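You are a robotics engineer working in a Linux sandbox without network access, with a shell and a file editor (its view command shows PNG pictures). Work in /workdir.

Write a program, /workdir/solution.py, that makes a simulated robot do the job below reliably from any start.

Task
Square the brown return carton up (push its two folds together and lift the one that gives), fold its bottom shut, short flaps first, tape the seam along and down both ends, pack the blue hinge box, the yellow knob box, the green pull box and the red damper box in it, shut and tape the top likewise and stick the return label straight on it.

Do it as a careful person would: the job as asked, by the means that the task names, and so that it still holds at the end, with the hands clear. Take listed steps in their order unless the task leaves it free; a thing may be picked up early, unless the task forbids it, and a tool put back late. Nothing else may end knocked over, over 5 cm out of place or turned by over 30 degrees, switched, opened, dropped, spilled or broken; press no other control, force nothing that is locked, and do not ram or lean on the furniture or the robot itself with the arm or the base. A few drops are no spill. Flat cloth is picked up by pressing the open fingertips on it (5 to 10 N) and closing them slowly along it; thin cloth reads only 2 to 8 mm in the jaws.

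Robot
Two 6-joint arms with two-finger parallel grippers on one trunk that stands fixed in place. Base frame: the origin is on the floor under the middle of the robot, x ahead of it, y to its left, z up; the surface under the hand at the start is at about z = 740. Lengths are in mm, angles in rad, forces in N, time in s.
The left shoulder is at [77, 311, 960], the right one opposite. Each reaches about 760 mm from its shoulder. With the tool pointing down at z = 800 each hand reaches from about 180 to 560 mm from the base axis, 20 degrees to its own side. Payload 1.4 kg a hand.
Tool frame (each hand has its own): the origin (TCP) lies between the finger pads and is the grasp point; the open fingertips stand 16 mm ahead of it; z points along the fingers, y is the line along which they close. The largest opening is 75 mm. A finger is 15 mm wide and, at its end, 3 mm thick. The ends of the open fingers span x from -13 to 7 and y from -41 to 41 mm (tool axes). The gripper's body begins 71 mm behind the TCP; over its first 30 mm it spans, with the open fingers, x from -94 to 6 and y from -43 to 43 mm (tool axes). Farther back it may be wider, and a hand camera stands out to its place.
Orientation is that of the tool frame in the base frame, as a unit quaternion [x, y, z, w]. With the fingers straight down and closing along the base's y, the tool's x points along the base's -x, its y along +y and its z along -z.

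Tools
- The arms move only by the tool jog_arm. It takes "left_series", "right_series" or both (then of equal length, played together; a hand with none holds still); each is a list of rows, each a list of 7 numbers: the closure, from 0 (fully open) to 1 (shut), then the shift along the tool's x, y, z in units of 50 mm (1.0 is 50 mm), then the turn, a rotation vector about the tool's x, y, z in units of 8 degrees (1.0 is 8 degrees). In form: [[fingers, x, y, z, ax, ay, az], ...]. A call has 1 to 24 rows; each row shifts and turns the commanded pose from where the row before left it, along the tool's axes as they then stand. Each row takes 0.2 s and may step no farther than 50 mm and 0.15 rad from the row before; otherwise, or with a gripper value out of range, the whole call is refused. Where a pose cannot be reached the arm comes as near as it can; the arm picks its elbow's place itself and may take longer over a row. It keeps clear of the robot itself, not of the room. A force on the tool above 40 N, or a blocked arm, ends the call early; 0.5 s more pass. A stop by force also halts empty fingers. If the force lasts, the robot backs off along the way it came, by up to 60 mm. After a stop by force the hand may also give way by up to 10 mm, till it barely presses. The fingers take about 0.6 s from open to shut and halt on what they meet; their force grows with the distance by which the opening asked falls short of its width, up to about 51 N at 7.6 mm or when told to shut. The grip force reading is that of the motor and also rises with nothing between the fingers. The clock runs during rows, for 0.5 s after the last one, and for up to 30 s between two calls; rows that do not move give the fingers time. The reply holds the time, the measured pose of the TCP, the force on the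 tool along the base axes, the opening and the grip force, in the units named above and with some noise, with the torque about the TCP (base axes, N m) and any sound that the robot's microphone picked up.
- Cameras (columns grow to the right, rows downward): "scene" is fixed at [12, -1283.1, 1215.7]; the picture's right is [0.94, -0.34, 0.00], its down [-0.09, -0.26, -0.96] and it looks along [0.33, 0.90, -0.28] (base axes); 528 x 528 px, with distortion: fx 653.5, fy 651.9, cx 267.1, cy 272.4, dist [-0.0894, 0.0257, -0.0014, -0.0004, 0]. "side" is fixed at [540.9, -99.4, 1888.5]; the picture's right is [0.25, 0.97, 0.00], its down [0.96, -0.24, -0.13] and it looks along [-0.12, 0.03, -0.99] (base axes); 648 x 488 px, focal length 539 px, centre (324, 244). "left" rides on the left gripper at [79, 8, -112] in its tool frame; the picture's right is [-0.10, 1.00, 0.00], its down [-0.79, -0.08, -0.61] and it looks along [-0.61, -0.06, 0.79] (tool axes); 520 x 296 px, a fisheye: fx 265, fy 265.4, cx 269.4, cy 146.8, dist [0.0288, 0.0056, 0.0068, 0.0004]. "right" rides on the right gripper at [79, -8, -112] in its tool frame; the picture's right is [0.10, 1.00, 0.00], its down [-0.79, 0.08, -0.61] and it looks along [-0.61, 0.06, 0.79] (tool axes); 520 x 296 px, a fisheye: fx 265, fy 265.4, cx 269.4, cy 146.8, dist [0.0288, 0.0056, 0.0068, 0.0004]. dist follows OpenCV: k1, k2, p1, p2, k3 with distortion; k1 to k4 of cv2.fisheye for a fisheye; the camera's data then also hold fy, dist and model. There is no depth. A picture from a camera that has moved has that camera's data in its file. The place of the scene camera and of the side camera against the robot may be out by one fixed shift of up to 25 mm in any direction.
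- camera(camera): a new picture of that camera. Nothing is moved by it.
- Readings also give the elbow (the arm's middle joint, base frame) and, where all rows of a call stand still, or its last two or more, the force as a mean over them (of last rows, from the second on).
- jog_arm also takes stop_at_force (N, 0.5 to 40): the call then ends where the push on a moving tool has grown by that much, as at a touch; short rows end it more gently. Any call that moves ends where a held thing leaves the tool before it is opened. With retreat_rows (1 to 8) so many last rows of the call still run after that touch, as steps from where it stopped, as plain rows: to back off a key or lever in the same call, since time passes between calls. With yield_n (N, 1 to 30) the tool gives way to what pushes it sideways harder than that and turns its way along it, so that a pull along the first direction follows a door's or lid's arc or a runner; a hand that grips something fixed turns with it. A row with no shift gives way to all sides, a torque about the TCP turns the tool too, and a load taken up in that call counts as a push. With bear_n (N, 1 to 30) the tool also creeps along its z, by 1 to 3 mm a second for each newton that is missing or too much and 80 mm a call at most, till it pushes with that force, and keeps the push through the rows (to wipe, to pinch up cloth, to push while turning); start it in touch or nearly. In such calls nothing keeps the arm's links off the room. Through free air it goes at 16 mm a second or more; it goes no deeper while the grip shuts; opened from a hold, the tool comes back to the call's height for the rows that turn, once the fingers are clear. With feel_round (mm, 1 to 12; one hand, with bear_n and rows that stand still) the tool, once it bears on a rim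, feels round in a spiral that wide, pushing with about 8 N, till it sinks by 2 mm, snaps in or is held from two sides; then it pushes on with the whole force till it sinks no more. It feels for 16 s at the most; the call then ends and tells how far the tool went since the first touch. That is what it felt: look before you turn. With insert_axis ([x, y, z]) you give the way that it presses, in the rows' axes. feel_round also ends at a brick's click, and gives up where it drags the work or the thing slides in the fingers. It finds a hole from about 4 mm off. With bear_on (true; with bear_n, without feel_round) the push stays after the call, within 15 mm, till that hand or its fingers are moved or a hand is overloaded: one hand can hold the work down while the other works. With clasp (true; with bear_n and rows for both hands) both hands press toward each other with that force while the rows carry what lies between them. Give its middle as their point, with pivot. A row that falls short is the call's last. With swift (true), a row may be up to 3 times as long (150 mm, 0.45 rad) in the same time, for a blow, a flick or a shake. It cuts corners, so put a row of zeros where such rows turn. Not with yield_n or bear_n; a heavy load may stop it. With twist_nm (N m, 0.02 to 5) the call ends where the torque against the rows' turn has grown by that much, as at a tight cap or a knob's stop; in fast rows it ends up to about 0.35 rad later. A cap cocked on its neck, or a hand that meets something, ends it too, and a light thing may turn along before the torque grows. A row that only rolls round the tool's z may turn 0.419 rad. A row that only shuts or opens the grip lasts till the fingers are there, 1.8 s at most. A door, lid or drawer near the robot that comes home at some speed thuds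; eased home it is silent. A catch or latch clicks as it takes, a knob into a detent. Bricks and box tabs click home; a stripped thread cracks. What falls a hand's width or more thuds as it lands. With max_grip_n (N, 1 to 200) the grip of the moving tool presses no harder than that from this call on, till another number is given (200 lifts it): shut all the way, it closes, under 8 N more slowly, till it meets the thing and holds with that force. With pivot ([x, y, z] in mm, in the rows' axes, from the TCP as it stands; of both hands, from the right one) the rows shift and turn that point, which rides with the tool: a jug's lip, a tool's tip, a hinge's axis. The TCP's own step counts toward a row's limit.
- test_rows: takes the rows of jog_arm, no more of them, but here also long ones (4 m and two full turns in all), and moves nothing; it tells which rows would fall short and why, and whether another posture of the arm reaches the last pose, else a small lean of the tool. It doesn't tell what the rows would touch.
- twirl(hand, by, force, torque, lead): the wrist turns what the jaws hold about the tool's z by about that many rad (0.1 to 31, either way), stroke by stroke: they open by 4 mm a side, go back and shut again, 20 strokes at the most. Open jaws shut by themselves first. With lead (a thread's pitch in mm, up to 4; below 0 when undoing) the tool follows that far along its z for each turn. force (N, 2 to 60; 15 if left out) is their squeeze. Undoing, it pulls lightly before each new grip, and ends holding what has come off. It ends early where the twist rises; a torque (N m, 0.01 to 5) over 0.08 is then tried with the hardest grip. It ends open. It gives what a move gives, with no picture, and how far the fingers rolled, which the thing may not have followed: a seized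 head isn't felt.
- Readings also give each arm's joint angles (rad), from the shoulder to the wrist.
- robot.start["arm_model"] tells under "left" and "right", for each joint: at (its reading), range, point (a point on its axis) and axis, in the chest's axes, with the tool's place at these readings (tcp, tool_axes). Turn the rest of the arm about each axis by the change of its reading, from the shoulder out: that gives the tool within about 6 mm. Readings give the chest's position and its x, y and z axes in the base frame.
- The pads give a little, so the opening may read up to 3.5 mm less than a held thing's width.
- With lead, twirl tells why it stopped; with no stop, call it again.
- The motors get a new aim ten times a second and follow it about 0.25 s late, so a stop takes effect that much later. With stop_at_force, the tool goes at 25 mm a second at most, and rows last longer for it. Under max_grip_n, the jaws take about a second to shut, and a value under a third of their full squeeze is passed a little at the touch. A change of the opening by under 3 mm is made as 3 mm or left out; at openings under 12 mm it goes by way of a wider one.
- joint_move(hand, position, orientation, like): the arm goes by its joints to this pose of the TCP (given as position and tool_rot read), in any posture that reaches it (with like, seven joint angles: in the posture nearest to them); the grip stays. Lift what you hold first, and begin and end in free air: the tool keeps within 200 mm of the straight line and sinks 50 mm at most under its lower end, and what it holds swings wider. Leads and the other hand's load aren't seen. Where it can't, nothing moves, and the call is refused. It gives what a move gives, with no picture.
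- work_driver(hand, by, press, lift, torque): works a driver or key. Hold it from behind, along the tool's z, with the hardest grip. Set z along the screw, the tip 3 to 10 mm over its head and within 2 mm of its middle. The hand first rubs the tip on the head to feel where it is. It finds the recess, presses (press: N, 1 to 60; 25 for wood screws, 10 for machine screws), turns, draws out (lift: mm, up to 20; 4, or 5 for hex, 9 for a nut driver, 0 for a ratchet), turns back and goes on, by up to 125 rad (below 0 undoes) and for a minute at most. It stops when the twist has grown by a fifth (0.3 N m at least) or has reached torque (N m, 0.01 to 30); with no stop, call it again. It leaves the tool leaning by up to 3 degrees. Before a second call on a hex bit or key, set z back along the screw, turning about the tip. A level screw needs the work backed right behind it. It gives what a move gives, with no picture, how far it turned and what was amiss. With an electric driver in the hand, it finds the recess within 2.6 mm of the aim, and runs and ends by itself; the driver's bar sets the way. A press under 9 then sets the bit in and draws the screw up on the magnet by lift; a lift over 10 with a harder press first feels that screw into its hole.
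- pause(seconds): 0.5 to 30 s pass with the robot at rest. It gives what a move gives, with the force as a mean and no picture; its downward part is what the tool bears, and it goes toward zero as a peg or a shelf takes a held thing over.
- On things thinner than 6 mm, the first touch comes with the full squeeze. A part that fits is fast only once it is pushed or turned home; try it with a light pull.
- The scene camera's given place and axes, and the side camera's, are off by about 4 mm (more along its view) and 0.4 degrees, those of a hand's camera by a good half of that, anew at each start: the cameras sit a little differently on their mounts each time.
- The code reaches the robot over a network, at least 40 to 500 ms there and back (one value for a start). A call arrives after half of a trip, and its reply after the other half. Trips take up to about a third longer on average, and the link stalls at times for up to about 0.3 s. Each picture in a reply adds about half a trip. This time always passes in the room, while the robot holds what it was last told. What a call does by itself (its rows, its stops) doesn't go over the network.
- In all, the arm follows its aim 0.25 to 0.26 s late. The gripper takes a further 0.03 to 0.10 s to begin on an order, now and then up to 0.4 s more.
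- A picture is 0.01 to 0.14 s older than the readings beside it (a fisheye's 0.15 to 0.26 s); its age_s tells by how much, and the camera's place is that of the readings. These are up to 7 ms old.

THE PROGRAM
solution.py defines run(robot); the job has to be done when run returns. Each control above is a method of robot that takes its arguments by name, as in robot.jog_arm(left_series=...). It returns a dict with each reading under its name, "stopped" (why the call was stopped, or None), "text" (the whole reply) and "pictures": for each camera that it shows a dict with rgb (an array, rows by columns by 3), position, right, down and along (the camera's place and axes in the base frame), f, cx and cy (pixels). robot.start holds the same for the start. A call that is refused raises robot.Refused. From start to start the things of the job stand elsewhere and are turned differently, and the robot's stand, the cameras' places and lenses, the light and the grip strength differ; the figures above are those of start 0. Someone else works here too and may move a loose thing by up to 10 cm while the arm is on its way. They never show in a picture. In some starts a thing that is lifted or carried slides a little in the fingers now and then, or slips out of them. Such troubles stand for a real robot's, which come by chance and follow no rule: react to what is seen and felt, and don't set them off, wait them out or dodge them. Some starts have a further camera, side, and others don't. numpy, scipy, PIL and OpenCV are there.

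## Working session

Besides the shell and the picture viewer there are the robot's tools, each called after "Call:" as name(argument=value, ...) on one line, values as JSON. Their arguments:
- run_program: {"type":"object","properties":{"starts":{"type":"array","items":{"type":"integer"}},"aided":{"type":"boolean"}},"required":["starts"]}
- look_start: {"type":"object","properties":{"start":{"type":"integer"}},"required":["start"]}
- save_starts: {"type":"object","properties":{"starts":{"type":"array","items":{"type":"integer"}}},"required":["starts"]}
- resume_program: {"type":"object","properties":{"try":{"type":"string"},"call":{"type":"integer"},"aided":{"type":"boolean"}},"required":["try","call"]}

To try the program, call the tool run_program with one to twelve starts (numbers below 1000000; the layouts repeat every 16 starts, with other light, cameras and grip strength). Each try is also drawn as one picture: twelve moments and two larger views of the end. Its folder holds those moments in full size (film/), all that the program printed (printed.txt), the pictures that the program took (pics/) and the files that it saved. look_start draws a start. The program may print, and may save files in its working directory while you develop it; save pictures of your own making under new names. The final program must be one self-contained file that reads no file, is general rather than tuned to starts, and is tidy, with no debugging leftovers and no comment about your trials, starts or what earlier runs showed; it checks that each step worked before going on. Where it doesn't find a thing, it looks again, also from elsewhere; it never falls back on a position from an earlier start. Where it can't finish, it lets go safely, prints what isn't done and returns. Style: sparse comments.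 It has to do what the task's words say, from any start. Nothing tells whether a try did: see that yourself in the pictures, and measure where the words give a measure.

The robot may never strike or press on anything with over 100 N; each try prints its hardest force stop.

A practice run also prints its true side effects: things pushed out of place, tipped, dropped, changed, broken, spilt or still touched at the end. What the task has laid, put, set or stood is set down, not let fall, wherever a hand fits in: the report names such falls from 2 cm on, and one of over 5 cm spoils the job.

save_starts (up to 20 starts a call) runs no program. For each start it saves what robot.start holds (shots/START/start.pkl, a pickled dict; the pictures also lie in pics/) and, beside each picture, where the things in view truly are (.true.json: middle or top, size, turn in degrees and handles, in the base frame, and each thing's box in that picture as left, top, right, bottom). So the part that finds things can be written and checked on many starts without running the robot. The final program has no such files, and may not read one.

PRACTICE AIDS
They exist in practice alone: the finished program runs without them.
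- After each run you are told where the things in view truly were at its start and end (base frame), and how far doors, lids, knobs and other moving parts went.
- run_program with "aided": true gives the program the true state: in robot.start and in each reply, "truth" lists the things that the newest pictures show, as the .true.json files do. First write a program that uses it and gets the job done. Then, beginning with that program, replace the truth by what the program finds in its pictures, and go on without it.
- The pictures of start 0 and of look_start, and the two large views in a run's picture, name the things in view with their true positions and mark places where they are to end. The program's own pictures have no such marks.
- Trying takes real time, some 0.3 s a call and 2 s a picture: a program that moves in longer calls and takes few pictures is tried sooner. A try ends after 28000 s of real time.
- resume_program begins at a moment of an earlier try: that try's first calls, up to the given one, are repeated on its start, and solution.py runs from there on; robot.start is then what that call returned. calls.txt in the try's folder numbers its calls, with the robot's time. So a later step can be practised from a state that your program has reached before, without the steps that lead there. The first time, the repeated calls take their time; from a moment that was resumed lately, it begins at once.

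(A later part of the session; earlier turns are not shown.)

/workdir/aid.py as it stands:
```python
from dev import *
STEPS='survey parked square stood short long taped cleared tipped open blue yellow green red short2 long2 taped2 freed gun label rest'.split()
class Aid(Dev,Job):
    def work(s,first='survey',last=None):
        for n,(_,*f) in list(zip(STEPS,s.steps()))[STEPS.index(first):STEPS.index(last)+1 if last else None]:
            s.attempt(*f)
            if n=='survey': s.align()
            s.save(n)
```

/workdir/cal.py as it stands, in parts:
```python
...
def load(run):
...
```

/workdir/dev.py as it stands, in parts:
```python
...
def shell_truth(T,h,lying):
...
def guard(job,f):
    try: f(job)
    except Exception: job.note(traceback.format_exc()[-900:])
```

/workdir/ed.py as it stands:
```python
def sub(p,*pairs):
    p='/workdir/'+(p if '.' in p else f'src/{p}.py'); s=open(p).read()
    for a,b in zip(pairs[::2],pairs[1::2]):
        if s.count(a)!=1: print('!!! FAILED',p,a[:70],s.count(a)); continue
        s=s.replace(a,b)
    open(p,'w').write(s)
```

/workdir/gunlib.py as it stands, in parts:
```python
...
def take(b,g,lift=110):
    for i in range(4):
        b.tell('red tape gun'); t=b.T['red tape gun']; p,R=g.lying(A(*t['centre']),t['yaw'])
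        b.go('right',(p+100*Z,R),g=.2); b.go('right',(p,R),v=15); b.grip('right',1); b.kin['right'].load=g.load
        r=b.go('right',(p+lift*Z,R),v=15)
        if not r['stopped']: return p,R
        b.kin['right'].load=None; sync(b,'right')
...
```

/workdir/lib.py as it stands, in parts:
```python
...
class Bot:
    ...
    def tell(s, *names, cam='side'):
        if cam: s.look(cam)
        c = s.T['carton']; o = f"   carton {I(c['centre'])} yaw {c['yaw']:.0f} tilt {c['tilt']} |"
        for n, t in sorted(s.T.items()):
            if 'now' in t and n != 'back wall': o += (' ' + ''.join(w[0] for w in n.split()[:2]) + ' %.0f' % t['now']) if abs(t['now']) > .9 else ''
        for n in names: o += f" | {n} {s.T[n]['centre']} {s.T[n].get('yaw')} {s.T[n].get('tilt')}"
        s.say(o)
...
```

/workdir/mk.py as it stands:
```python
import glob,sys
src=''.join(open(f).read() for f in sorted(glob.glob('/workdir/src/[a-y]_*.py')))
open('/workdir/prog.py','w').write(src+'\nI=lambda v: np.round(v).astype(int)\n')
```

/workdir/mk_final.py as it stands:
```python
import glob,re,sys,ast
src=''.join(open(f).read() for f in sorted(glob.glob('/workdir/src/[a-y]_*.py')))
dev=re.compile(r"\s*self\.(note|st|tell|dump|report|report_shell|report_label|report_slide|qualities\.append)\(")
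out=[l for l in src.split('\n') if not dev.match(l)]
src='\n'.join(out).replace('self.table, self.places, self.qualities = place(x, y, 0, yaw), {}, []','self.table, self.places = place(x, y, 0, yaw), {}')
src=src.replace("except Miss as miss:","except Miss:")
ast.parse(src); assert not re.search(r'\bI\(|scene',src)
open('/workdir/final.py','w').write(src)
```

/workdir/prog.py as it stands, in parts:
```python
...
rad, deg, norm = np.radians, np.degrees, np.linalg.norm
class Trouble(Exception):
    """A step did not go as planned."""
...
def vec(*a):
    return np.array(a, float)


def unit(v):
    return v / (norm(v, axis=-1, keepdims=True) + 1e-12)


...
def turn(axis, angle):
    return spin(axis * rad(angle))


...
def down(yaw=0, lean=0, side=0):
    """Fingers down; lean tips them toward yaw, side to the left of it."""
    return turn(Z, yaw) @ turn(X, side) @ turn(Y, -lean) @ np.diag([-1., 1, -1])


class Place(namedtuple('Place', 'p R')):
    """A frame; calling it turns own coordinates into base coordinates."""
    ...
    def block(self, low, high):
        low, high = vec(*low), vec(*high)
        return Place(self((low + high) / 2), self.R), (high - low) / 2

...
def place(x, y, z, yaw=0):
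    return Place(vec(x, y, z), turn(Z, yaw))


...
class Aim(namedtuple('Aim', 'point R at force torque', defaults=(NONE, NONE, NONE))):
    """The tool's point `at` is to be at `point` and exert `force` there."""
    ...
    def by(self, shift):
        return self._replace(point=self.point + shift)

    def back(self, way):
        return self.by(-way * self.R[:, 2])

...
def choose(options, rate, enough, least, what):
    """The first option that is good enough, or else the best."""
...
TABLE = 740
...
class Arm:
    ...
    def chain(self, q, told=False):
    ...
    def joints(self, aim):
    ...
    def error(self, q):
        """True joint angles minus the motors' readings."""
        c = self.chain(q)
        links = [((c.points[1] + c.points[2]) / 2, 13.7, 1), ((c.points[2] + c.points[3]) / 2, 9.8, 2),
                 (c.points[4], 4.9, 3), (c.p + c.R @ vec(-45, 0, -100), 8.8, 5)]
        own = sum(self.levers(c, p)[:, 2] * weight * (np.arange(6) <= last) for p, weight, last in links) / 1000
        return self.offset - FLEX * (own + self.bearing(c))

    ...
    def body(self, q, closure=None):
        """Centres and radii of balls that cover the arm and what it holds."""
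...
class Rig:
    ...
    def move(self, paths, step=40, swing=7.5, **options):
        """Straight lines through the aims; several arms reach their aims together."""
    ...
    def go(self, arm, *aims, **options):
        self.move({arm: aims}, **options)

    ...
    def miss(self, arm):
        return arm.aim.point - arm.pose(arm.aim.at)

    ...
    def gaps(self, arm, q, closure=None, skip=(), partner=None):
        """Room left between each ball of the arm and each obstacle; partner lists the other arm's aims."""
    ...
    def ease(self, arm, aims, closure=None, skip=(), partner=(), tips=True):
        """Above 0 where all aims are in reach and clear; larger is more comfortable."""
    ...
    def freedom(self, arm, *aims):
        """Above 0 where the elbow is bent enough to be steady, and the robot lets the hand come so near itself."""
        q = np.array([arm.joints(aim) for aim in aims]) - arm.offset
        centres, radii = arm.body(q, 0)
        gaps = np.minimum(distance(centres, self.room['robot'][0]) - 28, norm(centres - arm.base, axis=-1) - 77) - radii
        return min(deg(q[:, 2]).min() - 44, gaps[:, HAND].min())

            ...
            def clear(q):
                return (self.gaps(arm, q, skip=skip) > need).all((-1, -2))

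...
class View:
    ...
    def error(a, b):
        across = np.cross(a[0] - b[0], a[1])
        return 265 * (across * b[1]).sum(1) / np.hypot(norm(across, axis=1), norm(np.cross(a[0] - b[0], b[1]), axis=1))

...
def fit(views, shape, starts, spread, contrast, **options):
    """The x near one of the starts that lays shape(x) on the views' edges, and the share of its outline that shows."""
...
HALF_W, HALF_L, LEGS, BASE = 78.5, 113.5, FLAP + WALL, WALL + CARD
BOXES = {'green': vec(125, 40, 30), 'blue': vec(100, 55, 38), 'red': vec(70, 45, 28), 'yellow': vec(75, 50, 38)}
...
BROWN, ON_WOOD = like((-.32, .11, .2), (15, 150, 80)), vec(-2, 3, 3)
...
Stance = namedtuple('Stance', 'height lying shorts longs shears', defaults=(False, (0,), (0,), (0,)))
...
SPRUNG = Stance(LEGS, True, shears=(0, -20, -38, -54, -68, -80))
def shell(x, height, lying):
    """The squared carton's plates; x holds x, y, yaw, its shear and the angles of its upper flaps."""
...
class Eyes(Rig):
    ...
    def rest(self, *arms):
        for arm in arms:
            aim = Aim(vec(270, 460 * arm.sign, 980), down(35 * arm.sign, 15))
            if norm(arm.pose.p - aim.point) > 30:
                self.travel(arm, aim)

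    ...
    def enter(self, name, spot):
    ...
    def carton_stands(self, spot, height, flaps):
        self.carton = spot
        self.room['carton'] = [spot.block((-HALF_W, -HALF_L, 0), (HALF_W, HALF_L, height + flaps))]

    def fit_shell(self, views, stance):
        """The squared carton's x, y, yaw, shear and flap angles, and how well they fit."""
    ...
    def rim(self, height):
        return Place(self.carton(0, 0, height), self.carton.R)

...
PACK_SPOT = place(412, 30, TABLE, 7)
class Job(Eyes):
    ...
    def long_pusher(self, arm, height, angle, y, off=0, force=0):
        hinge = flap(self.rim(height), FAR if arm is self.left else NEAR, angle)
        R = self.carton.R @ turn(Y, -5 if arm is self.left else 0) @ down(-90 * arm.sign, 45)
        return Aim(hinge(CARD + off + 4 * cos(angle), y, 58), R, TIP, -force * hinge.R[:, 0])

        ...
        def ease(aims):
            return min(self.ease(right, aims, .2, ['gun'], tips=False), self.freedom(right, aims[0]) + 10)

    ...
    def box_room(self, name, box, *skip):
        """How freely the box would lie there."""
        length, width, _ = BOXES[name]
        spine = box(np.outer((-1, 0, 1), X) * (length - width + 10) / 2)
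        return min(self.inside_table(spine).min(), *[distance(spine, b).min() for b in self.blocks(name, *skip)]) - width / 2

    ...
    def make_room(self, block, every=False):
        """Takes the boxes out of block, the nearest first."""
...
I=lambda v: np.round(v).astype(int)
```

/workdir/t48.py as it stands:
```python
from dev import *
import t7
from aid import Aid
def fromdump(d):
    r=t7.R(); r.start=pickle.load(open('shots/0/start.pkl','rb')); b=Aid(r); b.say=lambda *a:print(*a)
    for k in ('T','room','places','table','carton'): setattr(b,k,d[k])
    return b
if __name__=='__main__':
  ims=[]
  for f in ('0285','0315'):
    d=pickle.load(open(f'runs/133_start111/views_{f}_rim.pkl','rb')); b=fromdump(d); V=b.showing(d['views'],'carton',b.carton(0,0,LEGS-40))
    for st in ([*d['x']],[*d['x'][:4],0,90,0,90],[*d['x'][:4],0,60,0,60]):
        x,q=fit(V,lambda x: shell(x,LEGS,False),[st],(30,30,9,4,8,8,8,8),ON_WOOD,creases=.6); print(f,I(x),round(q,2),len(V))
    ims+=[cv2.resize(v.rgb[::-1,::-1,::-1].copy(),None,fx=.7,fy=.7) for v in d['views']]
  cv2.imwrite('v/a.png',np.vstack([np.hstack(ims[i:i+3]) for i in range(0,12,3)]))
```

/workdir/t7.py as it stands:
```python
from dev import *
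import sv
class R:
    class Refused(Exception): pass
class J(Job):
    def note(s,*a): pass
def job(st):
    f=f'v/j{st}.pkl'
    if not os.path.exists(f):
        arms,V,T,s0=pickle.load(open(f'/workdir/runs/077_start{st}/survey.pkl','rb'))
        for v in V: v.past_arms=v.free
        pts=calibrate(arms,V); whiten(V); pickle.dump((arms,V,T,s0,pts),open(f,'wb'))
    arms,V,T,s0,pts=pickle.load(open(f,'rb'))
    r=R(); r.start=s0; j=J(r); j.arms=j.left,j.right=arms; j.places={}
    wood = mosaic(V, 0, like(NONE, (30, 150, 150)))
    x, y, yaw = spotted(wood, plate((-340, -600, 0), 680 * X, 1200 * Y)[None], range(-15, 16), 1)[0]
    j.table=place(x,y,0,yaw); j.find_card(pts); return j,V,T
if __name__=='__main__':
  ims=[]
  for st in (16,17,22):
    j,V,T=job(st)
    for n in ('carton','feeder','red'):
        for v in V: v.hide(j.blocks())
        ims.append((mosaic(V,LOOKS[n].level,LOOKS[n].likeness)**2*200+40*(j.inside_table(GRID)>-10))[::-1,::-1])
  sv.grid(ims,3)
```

```bash
cd /workdir && python3 - <<'E'
import pickle,numpy as np
O=pickle.load(open('v/o0.pkl','rb'))+pickle.load(open('v/o1.pkl','rb'))
idx=[5,7]
for o in O:
    if o[1]=='short':
        good=max([c[1][1] for c in o[4] if np.abs(c[0]-o[2])[idx].max()<13] or [0]); bad=max([c[1][1] for c in o[4] if c[0][idx].min()<35])
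        if good-bad<.012: print(o[0],np.round(o[2][4:]),np.round(o[3][4:]),round(good-bad,3))
E
```

```text
runs/107_start63/views_0282_rim.pkl [ 1. 94.  0. 94.] [ 3. 56.  1. 97.] 0.01
runs/107_start63/views_0923_rim.pkl [-0. 60. -1. 94.] [ 2. 92. -1. 97.] 0.006
runs/107_start68/views_0282_rim.pkl [ 0. 93.  0. 94.] [ 3. 97.  0. 98.] 0.009
runs/107_start69/views_0927_rim.pkl [-1. 60.  1. 94.] [ 2. 95.  1. 98.] 0.003
runs/107_start71/views_0770_rim.pkl [-1. 94. -1. 93.] [ 2. 52. -1. 97.] 0.002
runs/118_start85/views_0982_rim.pkl [-1. 60. -2. 94.] [ 3. 88. -1. 98.] 0.004
runs/118_start88/views_1001_rim.pkl [-1. 60. -0. 94.] [ 1. 64.  0. 99.] 0.006
runs/124_start100/views_0285_rim.pkl [ 1. 94.  0. 94.] [ 2. 55.  1. 96.] 0.01
runs/133_start107/views_0286_rim.pkl [ 1. 94.  0. 94.] [ 4. 56.  1. 97.] 0.01
runs/133_start109/views_0926_rim.pkl [ 1. 60.  0. 94.] [ 3. 63.  2. 97.] 0.012
runs/133_start111/views_0315_rim.pkl [ 1. 94.  0. 94.] [ 1. 56.  2.  5.] -0.001
runs/107_start64/views_0376_rim.pkl [ 1. 94.  0. 94.] [ 4. 54.  1. 98.] 0.002
runs/107_start64/views_1067_rim.pkl [-1. 60. -0. 94.] [ 0. 64.  1. 99.] 0.007
runs/107_start65/views_0282_rim.pkl [-0. 94. -0. 94.] [ 4. 57. -2. 98.] 0.011
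runs/107_start67/views_0283_rim.pkl [ 1. 94.  0. 94.] [ 3. 60.  2.  6.] 0.006
runs/118_start84/views_0942_rim.pkl [-1. 60. -1. 94.] [ 4. 65. -1. 99.] 0.005
runs/118_start86/views_0288_rim.pkl [ 1. 94.  0. 94.] [ 3. 56.  0. 59.] 0.011
runs/133_start102/views_0981_rim.pkl [-1. 60. -1. 94.] [ 2. 64. -1. 98.] 0.01
runs/133_start108/views_0981_rim.pkl [ 0. 60. -1. 94.] [ 1. 64.  0. 96.] 0.004
runs/133_start111/views_0285_rim.pkl [ 1. 94.  0. 94.] [ 3. 11.  1. 97.] 0.006
runs/133_start111/views_0345_rim.pkl [ 1. 94.  0. 94.] [ 3. 98.  1. 97.] 0.008
runs/133_start111/views_0985_rim.pkl [ 0. 60. -0. 94.] [ 2. 65.  1.  6.] -0.007
```

```bash
cd /workdir && cp -r src src_133 && python3 - <<'E'
from ed import sub
sub('d_sight','def fit(views, shape, starts, spread, contrast, **options):','def fit(views, shape, starts, spread, contrast, doubt=lambda x: 0, **options):',
'''        return np.average(edges.strength.max(1), weights=edges.weight * edges.outer), x
''','''        whole, outline = (np.average(edges.strength.max(1), weights=edges.weight * part) for part in (1, edges.outer))
        return whole - doubt(x), x, outline
''','key=lambda found: found[0])[::-1]','key=lambda found: found[0])[1:]')
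sub('g_eyes','''        def best(starts):
            return fit(views, lambda x: shell(x, height, lying), starts, (30, 30, 9, 4, 8, 8, 8, 8), ON_WOOD, creases=.6)
''','''        likely = (longs[0], shorts[0]) * 2

        def best(starts):
            return fit(views, lambda x: shell(x, height, lying), starts, (30, 30, 9, 4, 8, 8, 8, 8), ON_WOOD,
                       lambda x: np.abs(x[4:] - likely).sum() / 7000, creases=.6)
''','shear, *(longs[0], shorts[0]) * 2)','shear, *likely)')
sub('h_job','''        self.go(left, loose, loose.by(5 * Z), loose.by(flat.R @ vec(0, -25, 20)), step=12)
''','''        clear = loose.by(flat.R @ vec(0, -25, 20))
        self.go(left, loose, loose.by(5 * Z), clear, clear.back(60), step=12)
''')
E
sed -n '/def fit_shell/,/return x, quality/p' src/g_eyes.py; python3 mk.py; ./lg 133_start104 taped cleared | head -30; ./lg 133_start104 freed label | head -40; ./lg 133_start110 - rest 'MISS|TROUBLE|AGAIN|held|hub|CHECK'
```

```text
    def fit_shell(self, views, stance):
        """The squared carton's x, y, yaw, shear and flap angles, and how well they fit."""
        old, (height, lying, shorts, longs, shears) = self.carton, stance
        views = self.showing(views, 'carton', old(0, 0, 80 if lying else height - 40))

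        likely = (longs[0], shorts[0]) * 2

        def best(starts):
            return fit(views, lambda x: shell(x, height, lying), starts, (30, 30, 9, 4, 8, 8, 8, 8), ON_WOOD,
                       lambda x: np.abs(x[4:] - likely).sum() / 7000, creases=.6)

        for yaws in ((0,), (0, -18, 18, -36, 36)):
            x = best([(*old(x, y, 0)[:2], old.yaw + yaw, shear, *likely)
                      for x, y, yaw, shear in product(range(-100, 101, 50), range(-100, 101, 50), yaws, shears)])[0]
            x, quality = best([(*x[:4], *angles) for angles in product(longs, shorts, repeat=2)])
            if quality > .58:
                break
        return x, quality
== 133_start104
498 found blue [240 291 31] err [0 1 0] q79
498 blue [240 291 759] 31 (array([-15, -9, -98]), False)
501 found blue hover [240 290 31] err [0 0 0] q98
502 over l [243 291 787] miss [-1 1 1] [0 0 0] F [1 0 1] o 75
503 down l [240 289 758] miss [0 1 0] [0 0 0] F [0 0 0] o 75
504 box l [239 289 756] miss [1 1 2] [0 0 0] F [1 0 1] o 54
521 found blue [305 441 30] err [1 -1 0] q91
521 blue [305 441 759] 30 (array([0, 0, -100]), True)
533 found yellow [373 356 124] err [0 1 0] q82
533 yellow [373 356 759] 124 (array([0, 0, -100]), True)
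545 found green [550 289 21] err [2 -1 0] q61
545 green [550 289 755] 21 (array([16, 6, -98]), False)
548 found green hover [547 288 21] err [-1 -2 0] q95
551 over l [545 285 774] miss [1 2 6] [0 0 0] F [0 1 -1] o 64
552 down l [550 286 753] miss [-2 2 -3] [0 0 0] F [0 0 1] o 64
553 box l [548 287 750] miss [-1 1 0] [0 0 0] F [0 0 0] o 39
570 found green [513 313 158] err [6 16 -20] q35
585 found green [505 310 -14] err [-3 13 -12] q31
613 found green [542 289 33] err [34 -8 35] q30
613 TROUBLE the green is not to be seen ['<lambda>', 'make_room', 'handle', '<lambda>', 'get_ready', 'find']
638 shell [446 -87 5 2 89 93 88 92] err [-1 0 0 1 -1 -2 -3 -2] q66
638 AGAIN the green is not to be seen
651 found blue [305 442 30] err [1 1 0] q89
651 blue [305 442 759] 30 (array([0, 0, -100]), True)
664 found yellow [435 311 125] err [3 2 0] q64
664 yellow [435 311 759] 125 (array([0, 0, -100]), True)
676 found green [611 345 50] err [103 48 52] q55
676 green [611 345 755] 50 (array([32, 39, -87]), False)
679 found green hover [610 358 64] err [102 60 66] q32
== 133_start104
1437 right hand out of reach, approached as far as the arm can: row 5 (row 5: the arm would meet the robot's body; short by 4.0 mm and 0.017 rad)
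1439 right hand out of reach, approached as far as the arm can: row 1 (row 1: the arm would meet the robot's body; short by 7.0 mm and 0.017 rad)
1441 right hand out of reach, approached as far as the arm can: row 1 (row 1: the arm would meet the robot's body; short by 7.0 mm and 0.017 rad)
1441 TROUBLE the right arm falls short ['return_gun', 'move_gun', 'handle', 'work', 'take_gun', 'find']
1467 shell [431 -20 0 -1 101 96 93 95] err [0 0 0 0 11 6 3 2] q80
1479 found gun [320 -400 -80] err [0 1 0] q88
1479 AGAIN the right arm falls short
1491 found gun [320 -400 -80] err [-1 1 0] q88
1494 found gun hover [320 -401 -80] err [0 0 0] q88
1498 gun r [291 -337 761] miss [0 -1 1] [0 0 0] F [0 -1 0] o 22
1519 found gun [418 -287 -2] err [-1 0 0] q86
1520 CHECKPOINT gun
1533 found feeder [503 -447 -99] err [1 2 1] q74
1533 label [477 -444 -99 814 -1 0] err [1 1 0] q83
1536 found feeder hover [501 -448 -99] err [-1 1 0] q53
1555 label [398 -17 1 911 41 0] err [-1 2 0] q76
1560 carton [507 -21 792] yaw -90 tilt 90 | bb 90 bt 90 fb 90 ft 90 lb 90 lt 90 lw 90 rb 90 rt 93 rw 90 | return label [398 -20 856] -0.8 1
1567 carton [507 -21 792] yaw -90 tilt 90 | bb 90 bt 90 fb 90 ft 90 lb 90 lt 90 lw 90 rb 90 rt 93 rw 90 | return label [397 -23 845] -0.8 0
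1594 shell [431 -21 0 -1 89 90 90 97] err [1 0 0 0 -2 0 -1 4] q72
1594 label [397 -24 0 845 0 0] err [0 -1 0] q86
1595 carton [507 -21 792] yaw -90 tilt 90 | bb 90 bt 90 fb 90 ft 90 lb 90 lt 90 lw 90 rb 90 rt 93 rw 90 | return label [397 -23 845] -0.8 0
== 133_start110
113 CHECKPOINT survey
142 CHECKPOINT parked
208 CHECKPOINT square
236 CHECKPOINT stood
267 CHECKPOINT short
333 CHECKPOINT long
359 hub 11020 0.99
365 MISS the gun slid in the fingers
393 hub 10548 0.39
400 MISS the gun slid in the fingers
428 hub 10546 0.03
536 CHECKPOINT taped
628 CHECKPOINT cleared
674 CHECKPOINT tipped
703 CHECKPOINT open
760 CHECKPOINT blue
819 CHECKPOINT yellow
876 CHECKPOINT green
935 CHECKPOINT red
995 CHECKPOINT short2
1061 CHECKPOINT long2
1086 hub 11881 0.07
1193 CHECKPOINT taped2
1223 CHECKPOINT freed
1247 stopped in row 4 (right hand): the held thing left the tool; the commanded pose is now the measured one
1247 MISS stopped in row 4 (right hand): the held thing left the tool; the commanded pose is now the measured one
1289 CHECKPOINT gun
1366 CHECKPOINT label
```

```bash
cd /workdir && ./lg 133_start104 taped cleared | tail -n +30; python3 - <<'E'
import sys; sys.path.insert(0,'.')
from dev import *
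ims=[]
for f in ('0570_green','0676_green'):
    d=pickle.load(open(f'runs/133_start104/views_{f}.pkl','rb')); print(d['T']['green pull box'])
    for v in d['views']:
        im=v.rgb.copy(); im[v.free==0]=im[v.free==0]//2+np.uint8([0,0,90]); ims.append(im[::-1,::-1,::-1].copy())
ims=[cv2.resize(i,None,fx=.62,fy=.62) for i in ims]
cv2.imwrite('v/a.png',np.vstack([np.hstack(ims[:4]),np.hstack(ims[4:8])]))
E
```

```text
679 found green hover [610 358 64] err [102 60 66] q32
679 MISS the green has moved
693 found green [506 330 152] err [1 0 -1] q49
693 green [506 330 755] 152 (array([0, 0, -100]), True)
705 found red [648 395 127] err [2 0 0] q69
705 red [648 395 754] 127 (array([47, -45, -76]), False)
708 found red hover [649 395 127] err [3 0 -1] q94
711 over l [636 408 776] miss [1 0 4] [0 -1 0] F [1 0 0] o 69
712 down l [646 399 754] miss [-2 2 -1] [0 0 0] F [-3 -1 0] o 69
713 box l [649 401 755] miss [-6 1 -2] [0 1 0] F [0 1 1] o 47
730 found red [474 448 -162] err [1 1 0] q83
730 red [474 448 754] -162 (array([0, 0, -100]), True)
{'name': 'green pull box', 'centre': array([507.8, 297.3, 779. ]), 'size': [125.0, 40.0, 30.0], 'yaw': np.float64(-1.8), 'tilt': 24, 'foot_top_z': [740.0, 819.0]}
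{'name': 'green pull box', 'centre': array([507.8, 297.3, 779. ]), 'size': [125.0, 40.0, 30.0], 'yaw': np.float64(-1.8), 'tilt': 24, 'foot_top_z': [740.0, 819.0]}
```

View /workdir/v/a.png

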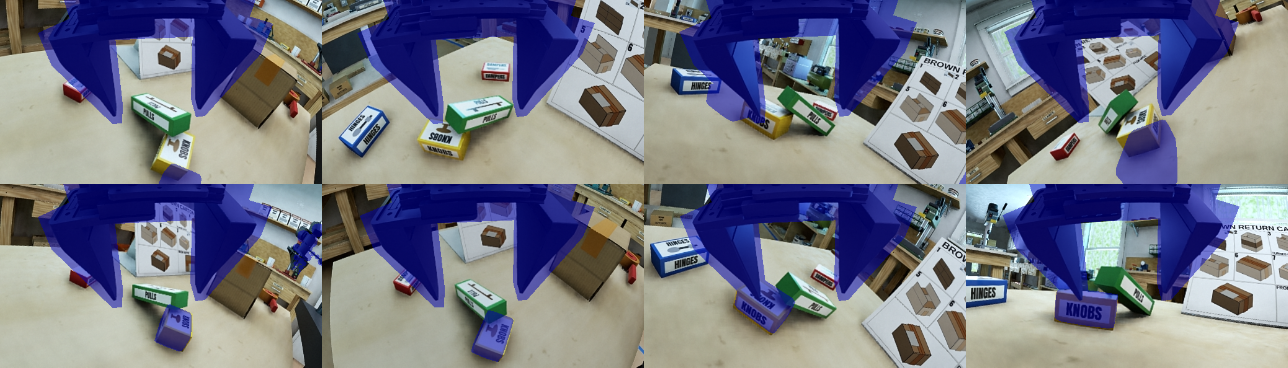

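```bash
cd /workdir && python3 - <<'E'
from ed import sub
sub('g_eyes','''height - 40))

        likely =''','''height - 40))
        likely =''')
sub('h_job','''        astride = Aim(rim(HALF_W - 12, 66, -1), rim.R @ down(-90, 50), vec(6, 0, 16))
''','''        # One finger holds the left short flap down, which a packed carton has no room to overbend.
        astride = Aim(rim(HALF_W - 12, 66, -1 - 7 * (height == BASE) - 4 * self.jams), rim.R @ down(-90, 50), vec(6, 0, 16))
''','''        self.st('near', *self.arms); self.tell()
''','''        self.st('near', *self.arms); self.tell()
        if self.miss(right)[2] < -7:
            self.jams = min(self.jams + 1, 2)
            self.move({left: [astride], right: [self.long_pusher(right, height, 30, -45, 25)]}, step=12)
            raise Trouble('the near flap jams')
        self.jams = 0
''','''packed, labelled, pin_height = frozenset(), False, 5''','''packed, labelled, pin_height, jams = frozenset(), False, 5, 0''')
sub('c_rig','''        for margin, count in ((22, 0), (22, 120), (8, 300)):
''','''        balls = arm.body(ends)[0]
        for margin, count, slope in ((22, 0, .3), (22, 120, .3), (8, 300, .3), (8, 300, 0)):
''','''                return (self.gaps(arm, q, skip=skip) > need).all((-1, -2))
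''','''                away = norm(arm.body(q)[0][..., None, :, :] - balls, axis=-1).min(-2)[..., None]
                return (self.gaps(arm, q, skip=skip) > np.clip(need + slope * away, need, np.maximum(need, 4))).all((-1, -2))
''')
E
python3 mk.py; grep -h "near r" runs/1[0-3]*/log.txt | sed 's/.*miss \[//; s/\].*//' | awk '{print $3}' | sort -n | uniq -c; time G=5 ./mm parked rest 10 3 6 0 13 1 | cut -c1-140
```

```text
      1 -13
      1 -12
      1 -11
      3 -6
      2 -4
     13 -3
     31 -2
     28 -1
     12 0
layout 10
layout 3
layout 6
 square:1428 l/shoulder -3 7
 tour:948 travel left starts in shoulder -3 ball 7
 lay_box:1948 travel left starts in carton 5 ball 34
layout 0
layout 13
 each:976 travel right starts in carton 4 ball 11
layout 1
 each:976 travel right starts in carton 3 ball 11
 TROUBLE the blue box is hemmed in ['attempt', '<lambda>', 'make_room']
real	1m12.695s
user	2m13.584s
sys	0m0.446s
```

```bash
cd /workdir && sed -n '/^def choose/,/^$/p' src/a_geom.py; sed -n '/^def shortest/,/^$/p' src/a_geom.py; ls -d runs/*/ck_survey.pkl | awk -F'start|/' '$3%16==1' | tail -4; cp prog.py /tmp/prog_new.py; N=rake,blue,green,red,yellow ./mm cleared cleared 1 | cut -c1-150
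```

```text
def choose(options, rate, enough, least, what):
    """The first option that is good enough, or else the best."""
    best, mark = None, least
    for option in options:
        value = rate(option)
        if value >= enough:
            return option
        if value > mark:
            best, mark = option, value
    if best is None:
        raise Trouble(f'no room or reach {what}')
    return best

def shortest(nodes, scale, clear):
    """A way from the first node to the second; scale turns their units into checked steps."""
    cost = cdist(nodes * scale, nodes * scale) + 2
    queue, reached = [(0, 0, [0, 0])], set()
    for _ in range(4000):
        if not queue:
            break
        _, length, path = heappop(queue)
        a, b = path[-2:]
        if b in reached or not clear(np.linspace(nodes[a], nodes[b], int(cost[a, b]))).all():
            continue
        if b == 1:
            return nodes[path[1:]]
        reached.add(b)
        for c in set(range(len(nodes))) - reached:
            heappush(queue, (length + cost[b, c] + cost[c, 1], length + cost[b, c], path + [c]))
    return None

runs/088_start33/ck_survey.pkl
runs/104_start49/ck_survey.pkl
runs/107_start65/ck_survey.pkl
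runs/124_start97/ck_survey.pkl
layout 1
 blue [500 350 759] 65 (array([0, 0, -100]), True)
 green [520 516 755] 132 (array([0, 0, -100]), True)
 red [681 191 754] 136 (array([46, -45, -77]), False)
 red [395 359 754] -170 (array([0, 0, -100]), True)
 yellow [705 413 759] 99 None
 rake 100 [81 13 -57]
 yellow [606 395 759] 99 None
 rake 40 [70 11 -71]
 yellow [565 388 759] 99 None
 red [395 359 754] -170 (array([0, 0, -100]), True)
 red [372 480 754] -150 (array([0, 0, -100]), True)
 blue [500 350 759] 65 (array([0, 0, -100]), True)
 blue [412 596 759] 40 (array([0, 0, -100]), True)
 green [520 516 755] 132 (array([0, 0, -100]), True)
 TROUBLE no room or reach to set the green box down ['attempt', '<lambda>', 'make_room']
```

```bash
cd /workdir && cat > t50.py <<'E'
from mock import *
class Q(Mock):
    moves=0; verbose=0
    def note(s,*a): s.log.append(a)
    def route(s,arm,goal,skip): return np.array([arm.q,goal])
    def flag(s,m): pass
    def play(s,paths,**o):
        for arm,p in paths.items():
            a=arm.aim=p[-1]; arm.aim_q=q=arm.joints(a); arm.told_q=q-arm.error(q); arm.told=Place(*arm.chain(arm.told_q,True)[:2]); arm.sent=arm.told
    def find(s,n,*a):
        if n in s.todo:
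            s.todo.remove(n)
            for _ in range(50):
                b=s.places[n]; d=s.random.uniform(40,100)*turn(Z,s.random.uniform(0,360))@X; b=Place(b.p+d,turn(Z,s.random.uniform(-30,30))@b.R)
                if s.box_room(n,b,'work')>10 and norm((b.p-s.left.base)[:2])<680: s.enter(n,b); break
        return s.places[n]
    def take_box(s,*a): s.moves+=1; return super().take_box(*a)
    def rake(s,n,b):
        s.raked=True; Job.rake(s,n,b)
        if s.raked:
            s.moves+=1
            p=s.left.aim.point*(1,1,0)+b.p*Z-(BOXES[n][1]/2+s.random.uniform(0,8))*unit((b.p-s.left.base)*(1,1,0))
            s.enter(n,Place(p,turn(Z,s.random.uniform(-8,8))@b.R))
    def clear_lane(s,n):
        super().clear_lane(n); s.raked=False
for lay in map(int,sys.argv[2:]):
    R=[]
    for seed in range(int(sys.argv[1])):
        m=Q(lay); m.log=[]; m.random=np.random.default_rng(seed); m.todo=[] if seed<2 else [list(BOXES)[seed%4]]
        m.carton_stands(place(445,-85,TABLE,6),LEGS,4); m.rest(*m.arms); res=''
        for k in range(4):
            try: m.make_room(PACK_SPOT.block((-100, -130, 0), (100, 170, 1)), True); break
            except Trouble as e: res+='!'; why=e
        else: res=f'FAIL({why})'
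        R.append(f'{m.moves}{res}')
    print(lay,*R,flush=True)
E
export OMP_NUM_THREADS=1 OPENBLAS_NUM_THREADS=1; time (timeout 550 python3 t50.py 14 0 1 2 3 4 5 6 7 > v/m0 2>&1 & timeout 550 python3 t50.py 14 8 9 10 11 12 13 14 15 > v/m1 2>&1; wait); cat v/m0 v/m1
```

```text
0 3 3 3 3 3 4 3 4 3 3 2 3 3 3
1 4 4 4 4 4 4 4 3 5 4 4 4 5 3
2 3 3 3 3 3 4 3 3 3 3 4 3 3 4
3 2 2 2 2 1 2 2 2 2 2 2 2 2 2
4 1 1 1 1 1 1 1 2 1 2 1 1 1 1
5 1 2 1 1 0 1 1 1 1 1 1 1 1 1
6 3 3 3 3 4 3 3 3 4 3 4 3 4 3
7 1 1 1 1 1 1 1 1 1 1 1 1 0 1
8 3 3 3 3 2 3 3 3 2 0FAIL(the blue box cannot be got hold of) 4 3 2 3
9 1 1 1 1 1 1 2 1 2 1 1 1 2 2
10 0 0 1 0 1 1 1 0 0 1 0 0 0 1
11 1 1 2 1 0 1 1 1 1 1 1 1 1 1
12 4 4 4 5 2 7 4 5 3 4 5 4 4 7
13 1 1 1 1 0 2 2 1 1 1 1 1 1 2
14 3 2 2 3 3 3 2 4 2 2 3 3 3 3
15 1 1 1 1 1 1 2 1 1 1 1 1 1 1
real	0m17.297s
user	0m30.578s
sys	0m0.386s
```

```bash
cd /workdir && sed -i 's/^for lay in map(int,sys.argv\[2:\]):/for lay in map(int,sys.argv[2:] if __name__=="__main__" else []):/' t50.py && sed -i "s/        else: res=f'FAIL({why})'/        else: res=f'FAIL({why} {[(n,I(m.places[n].p[:2]).tolist(),round(m.places[n].yaw)) for n in BOXES]} seed {seed})\\\\n'/" t50.py && export OMP_NUM_THREADS=1 OPENBLAS_NUM_THREADS=1; time (timeout 550 python3 t50.py 80 0 1 2 3 4 5 6 7 > v/m0 2>&1 & timeout 550 python3 t50.py 80 8 9 10 11 12 13 14 15 > v/m1 2>&1; wait); cat v/m0 v/m1 | sed -E 's/ [0-9]+\b( [0-9]+\b)+/ ../g' | cut -c1-260
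```

```text
0 .. 30FAIL(the green box cannot be got hold of [('green', [518, 260], -5), ('blue', [430, 342], 114), ('red', [355, 248], 170), ('yellow', [368, 444], 25)] seed 45)
 ..
1 ..
2 .. 2FAIL(no room or reach to set the blue box down [('green', [500, 300], 180), ('blue', [611, 421], 69), ('red', [419, 490], -19), ('yellow', [485, 414], -165)] seed 21)
 .. 2FAIL(no room or reach to set the blue box down [('green', [500, 300], 180), ('blue', [619, 447], 81), ('red', [419, 490], -19), ('yellow', [485, 414], -165)] seed 33)
 .. 2FAIL(no room or reach to set the blue box down [('green', [500, 300], 180), ('blue', [607, 461], 73), ('red', [419, 490], -19), ('yellow', [485, 414], -165)] seed 45)
 .. 2FAIL(no room or reach to set the blue box down [('green', [500, 300], 180), ('blue', [600, 491], 77), ('red', [419, 490], -19), ('yellow', [485, 414], -165)] seed 57)
 ..
3 ..
4 ..
5 ..
6 ..
7 ..
8 .. 0FAIL(the blue box cannot be got hold of [('green', [548, 289], 21), ('blue', [221, 206], 56), ('red', [646, 395], 126), ('yellow', [373, 356], 124)] seed 9)
 ..
9 ..
10 ..
11 .. 0FAIL(the blue box cannot be got hold of [('green', [529, 426], -177), ('blue', [201, 390], 117), ('red', [437, 587], 148), ('yellow', [226, 537], 20)] seed 77)
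 ..
12 .. 1FAIL(the green box cannot be got hold of [('green', [612, 2], 88), ('blue', [446, 317], 5), ('red', [572, 277], 100), ('yellow', [543, 434], 135)] seed 44)
 .. 2FAIL(the green box cannot be got hold of [('green', [619, 7], 71), ('blue', [446, 317], 5), ('red', [570, 277], 106), ('yellow', [543, 434], 135)] seed 48)
 .. 3FAIL(the green box cannot be got hold of [('green', [574, 43], 50), ('blue', [446, 317], 5), ('red', [567, 278], 96), ('yellow', [543, 434], 135)] seed 56)
 .. 1FAIL(the green box cannot be got hold of [('green', [615, -1], 89), ('blue', [446, 317], 5), ('red', [569, 277], 110), ('yellow', [543, 434], 135)] seed 68)
 ..
13 ..
14 ..
15 ..
real	1m2.565s
user	2m2.587s
sys	0m1.308s
```

```bash
cd /workdir && python3 - <<'E'
from ed import sub
sub('h_job','''        self.go(left, loose, loose.by(5 * Z), clear, clear.back(60), step=12)
''','''        away = choose(map(clear.back, (60, 45, 30, 15)), lambda aim: min(self.ease(left, [aim], 0, ['table']), self.freedom(left, aim) + 8),
                      8, -np.inf, 'to draw back')
        self.go(left, loose, loose.by(5 * Z), clear, away, step=12)
''')
E
python3 mk.py; G=5 ./mm parked square 0 1 2 3 4 5 6 7 8 9 10 11 12 13 14 15 | cut -c1-140
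cat > solution.py <<'E'
import sys; sys.path.insert(0,'/workdir')
from aid import *
def main(b):
    b.load('133_start102','short2'); b.take(b.robot.start); b.work('long2','long2')
def run(robot): guard(Aid(robot),main)
E
```

```text
layout 0
 tour:948 travel left starts in carton 2 ball 11
layout 1
layout 2
layout 3
layout 4
 tour:948 travel left starts in carton 2 ball 11
 tour:948 travel left starts in shoulder 5 ball 7
layout 5
layout 6
 tour:948 travel left starts in carton 2 ball 11
 tour:948 travel left starts in shoulder 5 ball 7
layout 7
layout 8
 tour:948 travel left starts in carton 2 ball 11
layout 9
layout 10
layout 11
 square:1430 l/shoulder -4 7
 tour:948 travel left starts in carton 2 ball 11
 tour:948 travel left starts in shoulder -4 ball 7
layout 12
layout 13
layout 14
layout 15
```

Call:
resume_program(try="133_start102", call=982, aided=true)

```text
start 102: the program ran to its end; ended at 1696 s after 66 calls; force stops 0; side effects: none; picture: runs/134_start102/film.png
truly, at the start (base frame, mm): blue hinge box middle [695.0, 253.0, 759.0], turned -84.0 degrees; brown return carton inside top [377.0, 264.0, 818.0], turned -86.0 degrees; yellow knob box middle [387.0, 462.0, 759.0], turned 8.0 degrees; green pull box middle [488.0, 476.0, 755.0], turned 85.0 degrees; red damper box middle [632.0, 503.0, 754.0], turned 7.0 degrees; return label middle [472.0, -346.0, 815.0], turned -71.0 degrees; brown return carton right bottom flap middle [350.0, 76.0, 744.0], turned to -0.0 degrees (shut 90.0, open 0.0); brown return carton back bottom flap middle [344.0, 111.0, 751.0], turned to 0.0 degrees (shut 90.0, open 0.0); brown return carton left bottom flap middle [334.0, 296.0, 748.0], turned to 0.0 degrees (shut 90.0, open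 0.0); brown return carton front bottom flap middle [333.0, 261.0, 742.0], turned to 0.0 degrees (shut 90.0, open 0.0); brown return carton right wall middle [435.0, 82.0, 744.0], turned to 2.0 degrees (shut 90.0, open 0.0); brown return carton back wall middle [432.0, 118.0, 751.0], turned to 178.0 degrees (shut 90.0, open 0.0); brown return carton left wall middle [419.0, 302.0, 748.0], turned to 2.0 degrees (shut 90.0, open 0.0); brown return carton right top flap middle [520.0, 89.0, 744.0], turned to -0.0 degrees (shut 90.0, open 0.0); brown return carton back top flap middle [521.0, 124.0, 751.0], turned to 0.0 degrees (shut 90.0, open 0.0); brown return carton left top flap middle [503.0, 308.0, 748.0], turned to 0.0 degrees (shut 90.0, open 0.0)
truly, at the end (base frame, mm): brown return carton middle [512.0, -77.0, 792.0], turned -83.0 degrees; blue hinge box middle [470.0, -67.0, 765.0], turned 98.0 degrees; brown return carton inside top [436.0, -87.0, 748.0], turned -83.0 degrees; yellow knob box middle [484.0, -68.0, 803.0], turned -83.0 degrees; green pull box middle [399.0, -74.0, 762.0], turned -83.0 degrees; red damper box middle [402.0, -75.0, 791.0], turned -84.0 degrees; return label middle [472.0, -346.0, 815.0], turned -71.0 degrees; brown return carton back top flap middle [389.0, -87.0, 866.0], turned to 52.7 degrees (shut 90.0, open 0.0); brown return carton back wall middle [359.0, -91.0, 792.0], turned to 88.1 degrees (shut 90.0, open 0.0); brown return carton left top flap middle [425.0, -11.0, 840.0], turned to 88.6 degrees (shut 90.0, open 0.0); brown return carton front top flap middle [482.0, -81.0, 866.0], turned to 53.1 degrees (shut 90.0, open 0.0); brown return carton right top flap middle [446.0, -157.0, 837.0], turned to 93.8 degrees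 (shut 90.0, open 0.0); brown return carton left wall middle [422.0, 27.0, 792.0], turned to 91.9 degrees (shut 90.0, open 0.0); brown return carton back bottom flap middle [397.0, -86.0, 742.0], turned to 90.0 degrees (shut 90.0, open 0.0); brown return carton left bottom flap middle [425.0, -11.0, 745.0], turned to 89.7 degrees (shut 90.0, open 0.0); brown return carton right wall middle [449.0, -195.0, 792.0], turned to 91.9 degrees (shut 90.0, open 0.0)
truly, parts that move: brown return carton right bottom flap turns from 90 (shut) to 0 (open) degrees: -0 at the start, -0.1 to 153.5 on the way, 89.8 at the end; brown return carton back bottom flap turns from 90 (shut) to 0 (open) degrees: 0 at the start, -10.6 to 90.5 on the way, 90 at the end; brown return carton left bottom flap turns from 90 (shut) to 0 (open) degrees: 0 at the start, 0 to 154.5 on the way, 89.7 at the end; brown return carton front bottom flap turns from 90 (shut) to 0 (open) degrees: 0 at the start, -0.8 to 90.6 on the way, 90 at the end; brown return carton right wall turns from 90 (shut) to 0 (open) degrees: 2 at the start, 2 to 134.3 on the way, 91.9 at the end; brown return carton back wall turns from 90 (shut) to 0 (open) degrees: 178 at the start, 45.7 to 178 on the way, 88.1 at the end; brown return carton left wall turns from 90 (shut) to 0 (open) degrees: 2 at the start, 2 to 134.3 on the way, 91.9 at the end; brown return carton right top flap turns from 90 (shut) to 0 (open) degrees: -0 at the start, -0 to 154.3 on the way, 93.8 at the end
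```

```bash
cd /workdir; cat runs/134_start102/log.txt | cut -c1-170; python3 mk_final.py && cp final.py solution.py
```

```text
[982 1597s] off [ 1.2 -0.1  1.1]
[990 1611s] astride l [496 -14 840] miss [-2  2 -3] [1 0 0] F [ 2 -1  2] o 26
[990 1611s] astride r [344 -50 904] miss [ 1  1 -2] [0 0 0] F [-1  0 -1] o 0
[991 1611s]  carton [509 -80 792] yaw -84 tilt 90 | bb 90 fb 90 lb 90 lt 90 lw 92 rb 90 rt 94 rw 92
[1010 1626s] near l [500 -11 837] miss [-6 -1 -1] [ 0  1 -1] F [ 0 -2  2] o 26
[1010 1626s] near r [420 -78 849] miss [-4  1 -1] [0 1 0] F [0 0 6] o 0
[1011 1626s]  carton [509 -79 792] yaw -84 tilt 90 | bb 90 bt 90 fb 90 lb 90 lt 94 lw 92 rb 90 rt 94 rw 92
[1016 1635s]  carton [508 -77 792] yaw -83 tilt 90 | bb 90 bt 90 fb 90 ft 68 lb 90 lt 90 lw 92 rb 90 rt 94 rw 92
[1018 1638s] rolled l [474   0 881] miss [-1 -3  4] [ 0 -1  0] F [-1  0 -1] o 23
[1019 1638s]  carton [508 -77 792] yaw -83 tilt 90 | bb 90 bt 90 fb 90 ft 33 lb 90 lt 90 lw 92 rb 90 rt 94 rw 92
[1022 1646s] far l [447 -33 845] miss [-1 -5  3] [-1  0 -1] F [ 0  2 12] o 0
[1022 1646s] far r [418 -78 847] miss [-1  1  1] [0 1 0] F [ 0  0 13] o 0
[1023 1646s]  carton [508 -77 792] yaw -83 tilt 90 | bb 90 bt 90 fb 90 ft 90 lb 90 lt 90 lw 92 rb 90 rt 94 rw 92
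[1027 1661s]  carton [508 -77 792] yaw -83 tilt 90 | bb 90 bt 53 fb 90 ft 53 lb 90 lt 89 lw 92 rb 90 rt 94 rw 92
[1047 1692s] shell [432 -84   7  -1  57  94  56  97] err [0 0 0 0 4 5 3 3] q73
[1048 1696s] CHECKPOINT long2
```

```bash
cd /workdir && cat > t51.py <<'E'
from t48 import *
fs=sorted(glob.glob('runs/133*/views_*_rim.pkl')+glob.glob('runs/13[23]*/views_*_lying.pkl'))
for f in fs[int(sys.argv[1])::2]:
    d=pickle.load(open(f,'rb'))
    if 'back wall' not in d['T'] or 'shorts' not in d: continue
    h=d['height']; ly='lying' in f; tr=shell_truth(d['T'],h,ly); b=fromdump(d)
    st=Stance(h,ly,d['shorts'],d['longs']) if abs(tr[3])<12 else SPRUNG
    x,q=b.fit_shell(d['views'],st); e,e0=np.abs(x-tr),np.abs(d['x']-tr)
    bad=e[:2].max()>4 or e[2:4].max()>2.5 or e[4:].max()>20 or q<d['q']-.05
    print('BAD' if bad else 'ok',f[5:],I(x-tr),round(q,2),'was',I(d['x']-tr),round(d['q'],2),flush=True)
E
export OMP_NUM_THREADS=1 OPENBLAS_NUM_THREADS=1; time (timeout 560 python3 t51.py 0 > v/m0 2>&1 & timeout 560 python3 t51.py 1 > v/m1 2>&1; wait); cat v/m0 v/m1 | grep -c ^ok; cat v/m0 v/m1 | grep -v ^ok | sed 's/  */ /g'
```

```text
224
BAD 133_start103/views_0258_rim.pkl [ 4 0 1 -1 2 1 0 0] 0.76 was [ 4 0 1 -1 2 1 0 0] 0.76
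BAD 133_start106/views_0311_lying.pkl [-12 3 2 -4 3 13 13 6] 0.47 was [ 1 7 -2 0 -16 11 5 -7] 0.42
BAD 133_start106/views_0369_lying.pkl [-2 10 -3 -1 -8 -4 -4 -2] 0.25 was [ 0 11 -4 -1 -9 1 -7 -2] 0.27
BAD 133_start106/views_0228_lying.pkl [ 0 1 1 -3 -3 1 4 3] 0.42 was [ 0 1 1 -3 -3 1 4 3] 0.42
BAD 133_start106/views_0337_lying.pkl [ 7 0 -1 -4 -9 2 1 1] 0.38 was [ 7 0 -1 -4 -9 2 1 1] 0.38
real	4m31.424s
user	8m25.997s
sys	0m4.273s
```

```bash
cd /workdir && cat src/k_label.py; cat mk_final.py; wc final.py; awk 'length>135' final.py | wc -l
```

```text
    # the label

    @staticmethod
    def label_grip(label, slant, pitch=33, y=-42, z=0):
        return Aim(label(0, y, z), label.R @ turn(X, -pitch) @ turn(Z, 90 + slant) @ frame(X, Y), TIP)

    def peeling(self, label, slant, pitch):
        return [self.label_grip(label, slant, pitch, y, z) for y, z in ((-80, 3), (-42, 3), (-52, 10), (-75, 30), (-100, 95))]

    def laying(self, label, slant):
        return [self.label_grip(label, slant, 33, y, z) for y, z in ((-28, 90), (-15, 70), (-22, 55), (-30, 40), (-36, 22), (-39, 7))]

    @staticmethod
    def label_place(carton):
        return Place(carton(-33, 0, BASE + CARD), carton.R)

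    @staticmethod
    def fed_label(feeder):
        return Place(feeder(0, -26, 75), feeder.R)

    def last_stand(self):
        """Slides the shut carton to where it is clear of the gun's place and the label can be laid."""
        right, label, balls = self.right, self.fed_label(self.places['feeder']), self.gun_home(GUN_BALLS[:, :3])
        grips = sorted(product(range(-30, 51, 10), (25, 30, 35, 40)), key=lambda grip: abs(grip[0]) + 2 * grip[1])
        self.peel = choose(grips, lambda grip: self.ease(right, self.peeling(label, *grip), .6, ['feeder', 'gun', 'carton'],
                                                         tips=False), 10, -5, 'to take the label')

        def rate(spot):
            block = spot.block((-HALF_W, -HALF_L, 0), (HALF_W, HALF_L, BASE))
            return min((distance(balls, block) - GUN_BALLS[:, 3]).min() - 35, distance(label.p, block) - 150,
                       self.ease(right, self.laying(self.label_place(spot), self.peel[0]), 1, ['carton', 'gun']))

        spots = [place(430, y, TABLE, yaw) for yaw in (0, -10, -20) for y in range(-20, 161, 20)]
        spot = choose(spots, rate, 12, -20, 'for the carton')
        self.note('last stand', self.peel, I(spot.p), round(spot.yaw))
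        self.stand_at(spot, BASE)

    def take_label(self):
        right = self.right
        feeder = self.find('feeder', right)
        label = self.find_label(self.views, self.fed_label(feeder))
        if label is None:
            raise Trouble('there is no label on the feeder')
        slant = self.peel[0]
        pitch = choose(range(25, 46, 5), lambda pitch: self.ease(right, self.peeling(label, slant, pitch), .6, ['feeder'], tips=False),
                       10, -10, 'to take the label')
        aims = self.peeling(label, slant, pitch)
        self.travel(right, aims[0], .6)
        self.check_stayed('feeder', right)
        self.settle(right)
        self.go(right, aims[1], step=10)
        self.grip(right, 1)
        self.go(right, *aims[2:], step=8)
        hanging = Place(aims[-1].point, label.R @ turn(X, -pitch - 14))
        right.hold(balls=[(*right.pose.local(hanging(x, y, 0)), 20) for x, y in product((-22, 22), (10, 45, 85))])

    def lay_label(self):
        """Holds the label over its place, straightens it by the other hand's camera and lays it on, far end first."""
        left, right = self.arms
        spot = self.label_place(self.carton)
        aims = self.laying(spot, self.peel[0])
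        self.travel(right, aims[0], pace=.6)
        self.settle(right)
        right.hold()
        for _ in range(3):
            self.room['label'] = [spot.block((-45, -50, 0), (45, 60, 105))]
            label = self.find_label(self.circle(left, spot(0, 0, 60), 4, 230, 320, 15), Place(spot(0, 0, 62), spot.R), 42)
            del self.room['label']
            if label is None:
                raise Miss('the label was missed')
            skew = np.cross(label.R[:, 0], spot.R[:, 0])
            shift = (spot.p - aims[0].point - spin(skew) @ (label.p - aims[0].point)) * (1, 1, 0)
            aims = [aim._replace(point=aim.point + shift, R=spin(skew) @ aim.R) for aim in aims]
            self.go(right, aims[0], step=4, swing=1)
            self.settle(right)
            if norm(skew) < sin(4):
                break
        self.go(right, *aims[1:], step=6)
        self.tell('return label')
        tack = self.dabs(spot, [15], 1)[0]
        self.travel(left, tack.by(40 * Z), 1)
        self.go(left, tack.by(8 * Z), step=15)
        self.press(left, tack, 6)
        self.grip(right, .85)
        self.labelled = True
        self.go(right, *[aims[-1].by(spot.R @ vec(0, y, z)) for y, z in ((-23, 3), (-41, 13), (-50, 45))], step=5)
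        self.go(left, tack, tack.by(12 * Z), step=8)
        self.tell('return label')

    def dabs(self, label, places, closure):
        """Aims for the left fingertips, side by side, at places along the label."""
        def way(lean):
            return [Aim(label(0, y, 0), label.R @ down(-90, lean), vec(4, 0, 16)) for y in places]

        return choose(map(way, (25, 35, 15, 45)), lambda aims: self.ease(self.left, aims, closure, ['carton']),
                      12, -5, 'to press the label')

    def stick_label(self):
        left, right = self.arms
        if not self.labelled:
            self.handle(right, 'feeder', lambda: (self.take_label(), self.lay_label()))
        self.rest(right)
        spot = self.label_place(self.carton)
        dabs = self.dabs(spot, range(48, -49, -12), .4)
        self.travel(left, dabs[0].by(20 * Z), .4)
        self.go(left, *[aim for dab in dabs for aim in (dab.by(8 * Z), dab, dab.push(-11 * Z), dab, dab.by(8 * Z))], dabs[-1].by(40 * Z))
        self.find_carton(Stance(BASE, *SHUT))
        spot = self.label_place(self.carton)
        label = self.find_label(self.views, spot)
        self.tell('return label')
        if label is None or abs(wrap(label.yaw - spot.yaw)) > 6:
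            raise Trouble('the label does not lie straight')
import glob,re,sys,ast
src=''.join(open(f).read() for f in sorted(glob.glob('/workdir/src/[a-y]_*.py')))
dev=re.compile(r"\s*self\.(note|st|tell|dump|report|report_shell|report_label|report_slide|qualities\.append)\(")
out=[l for l in src.split('\n') if not dev.match(l)]
src='\n'.join(out).replace('self.table, self.places, self.qualities = place(x, y, 0, yaw), {}, []','self.table, self.places = place(x, y, 0, yaw), {}')
src=src.replace("except Miss as miss:","except Miss:")
ast.parse(src); assert not re.search(r'\bI\(|scene',src)
open('/workdir/final.py','w').write(src)
  2243  13888 113402 final.py
9
```

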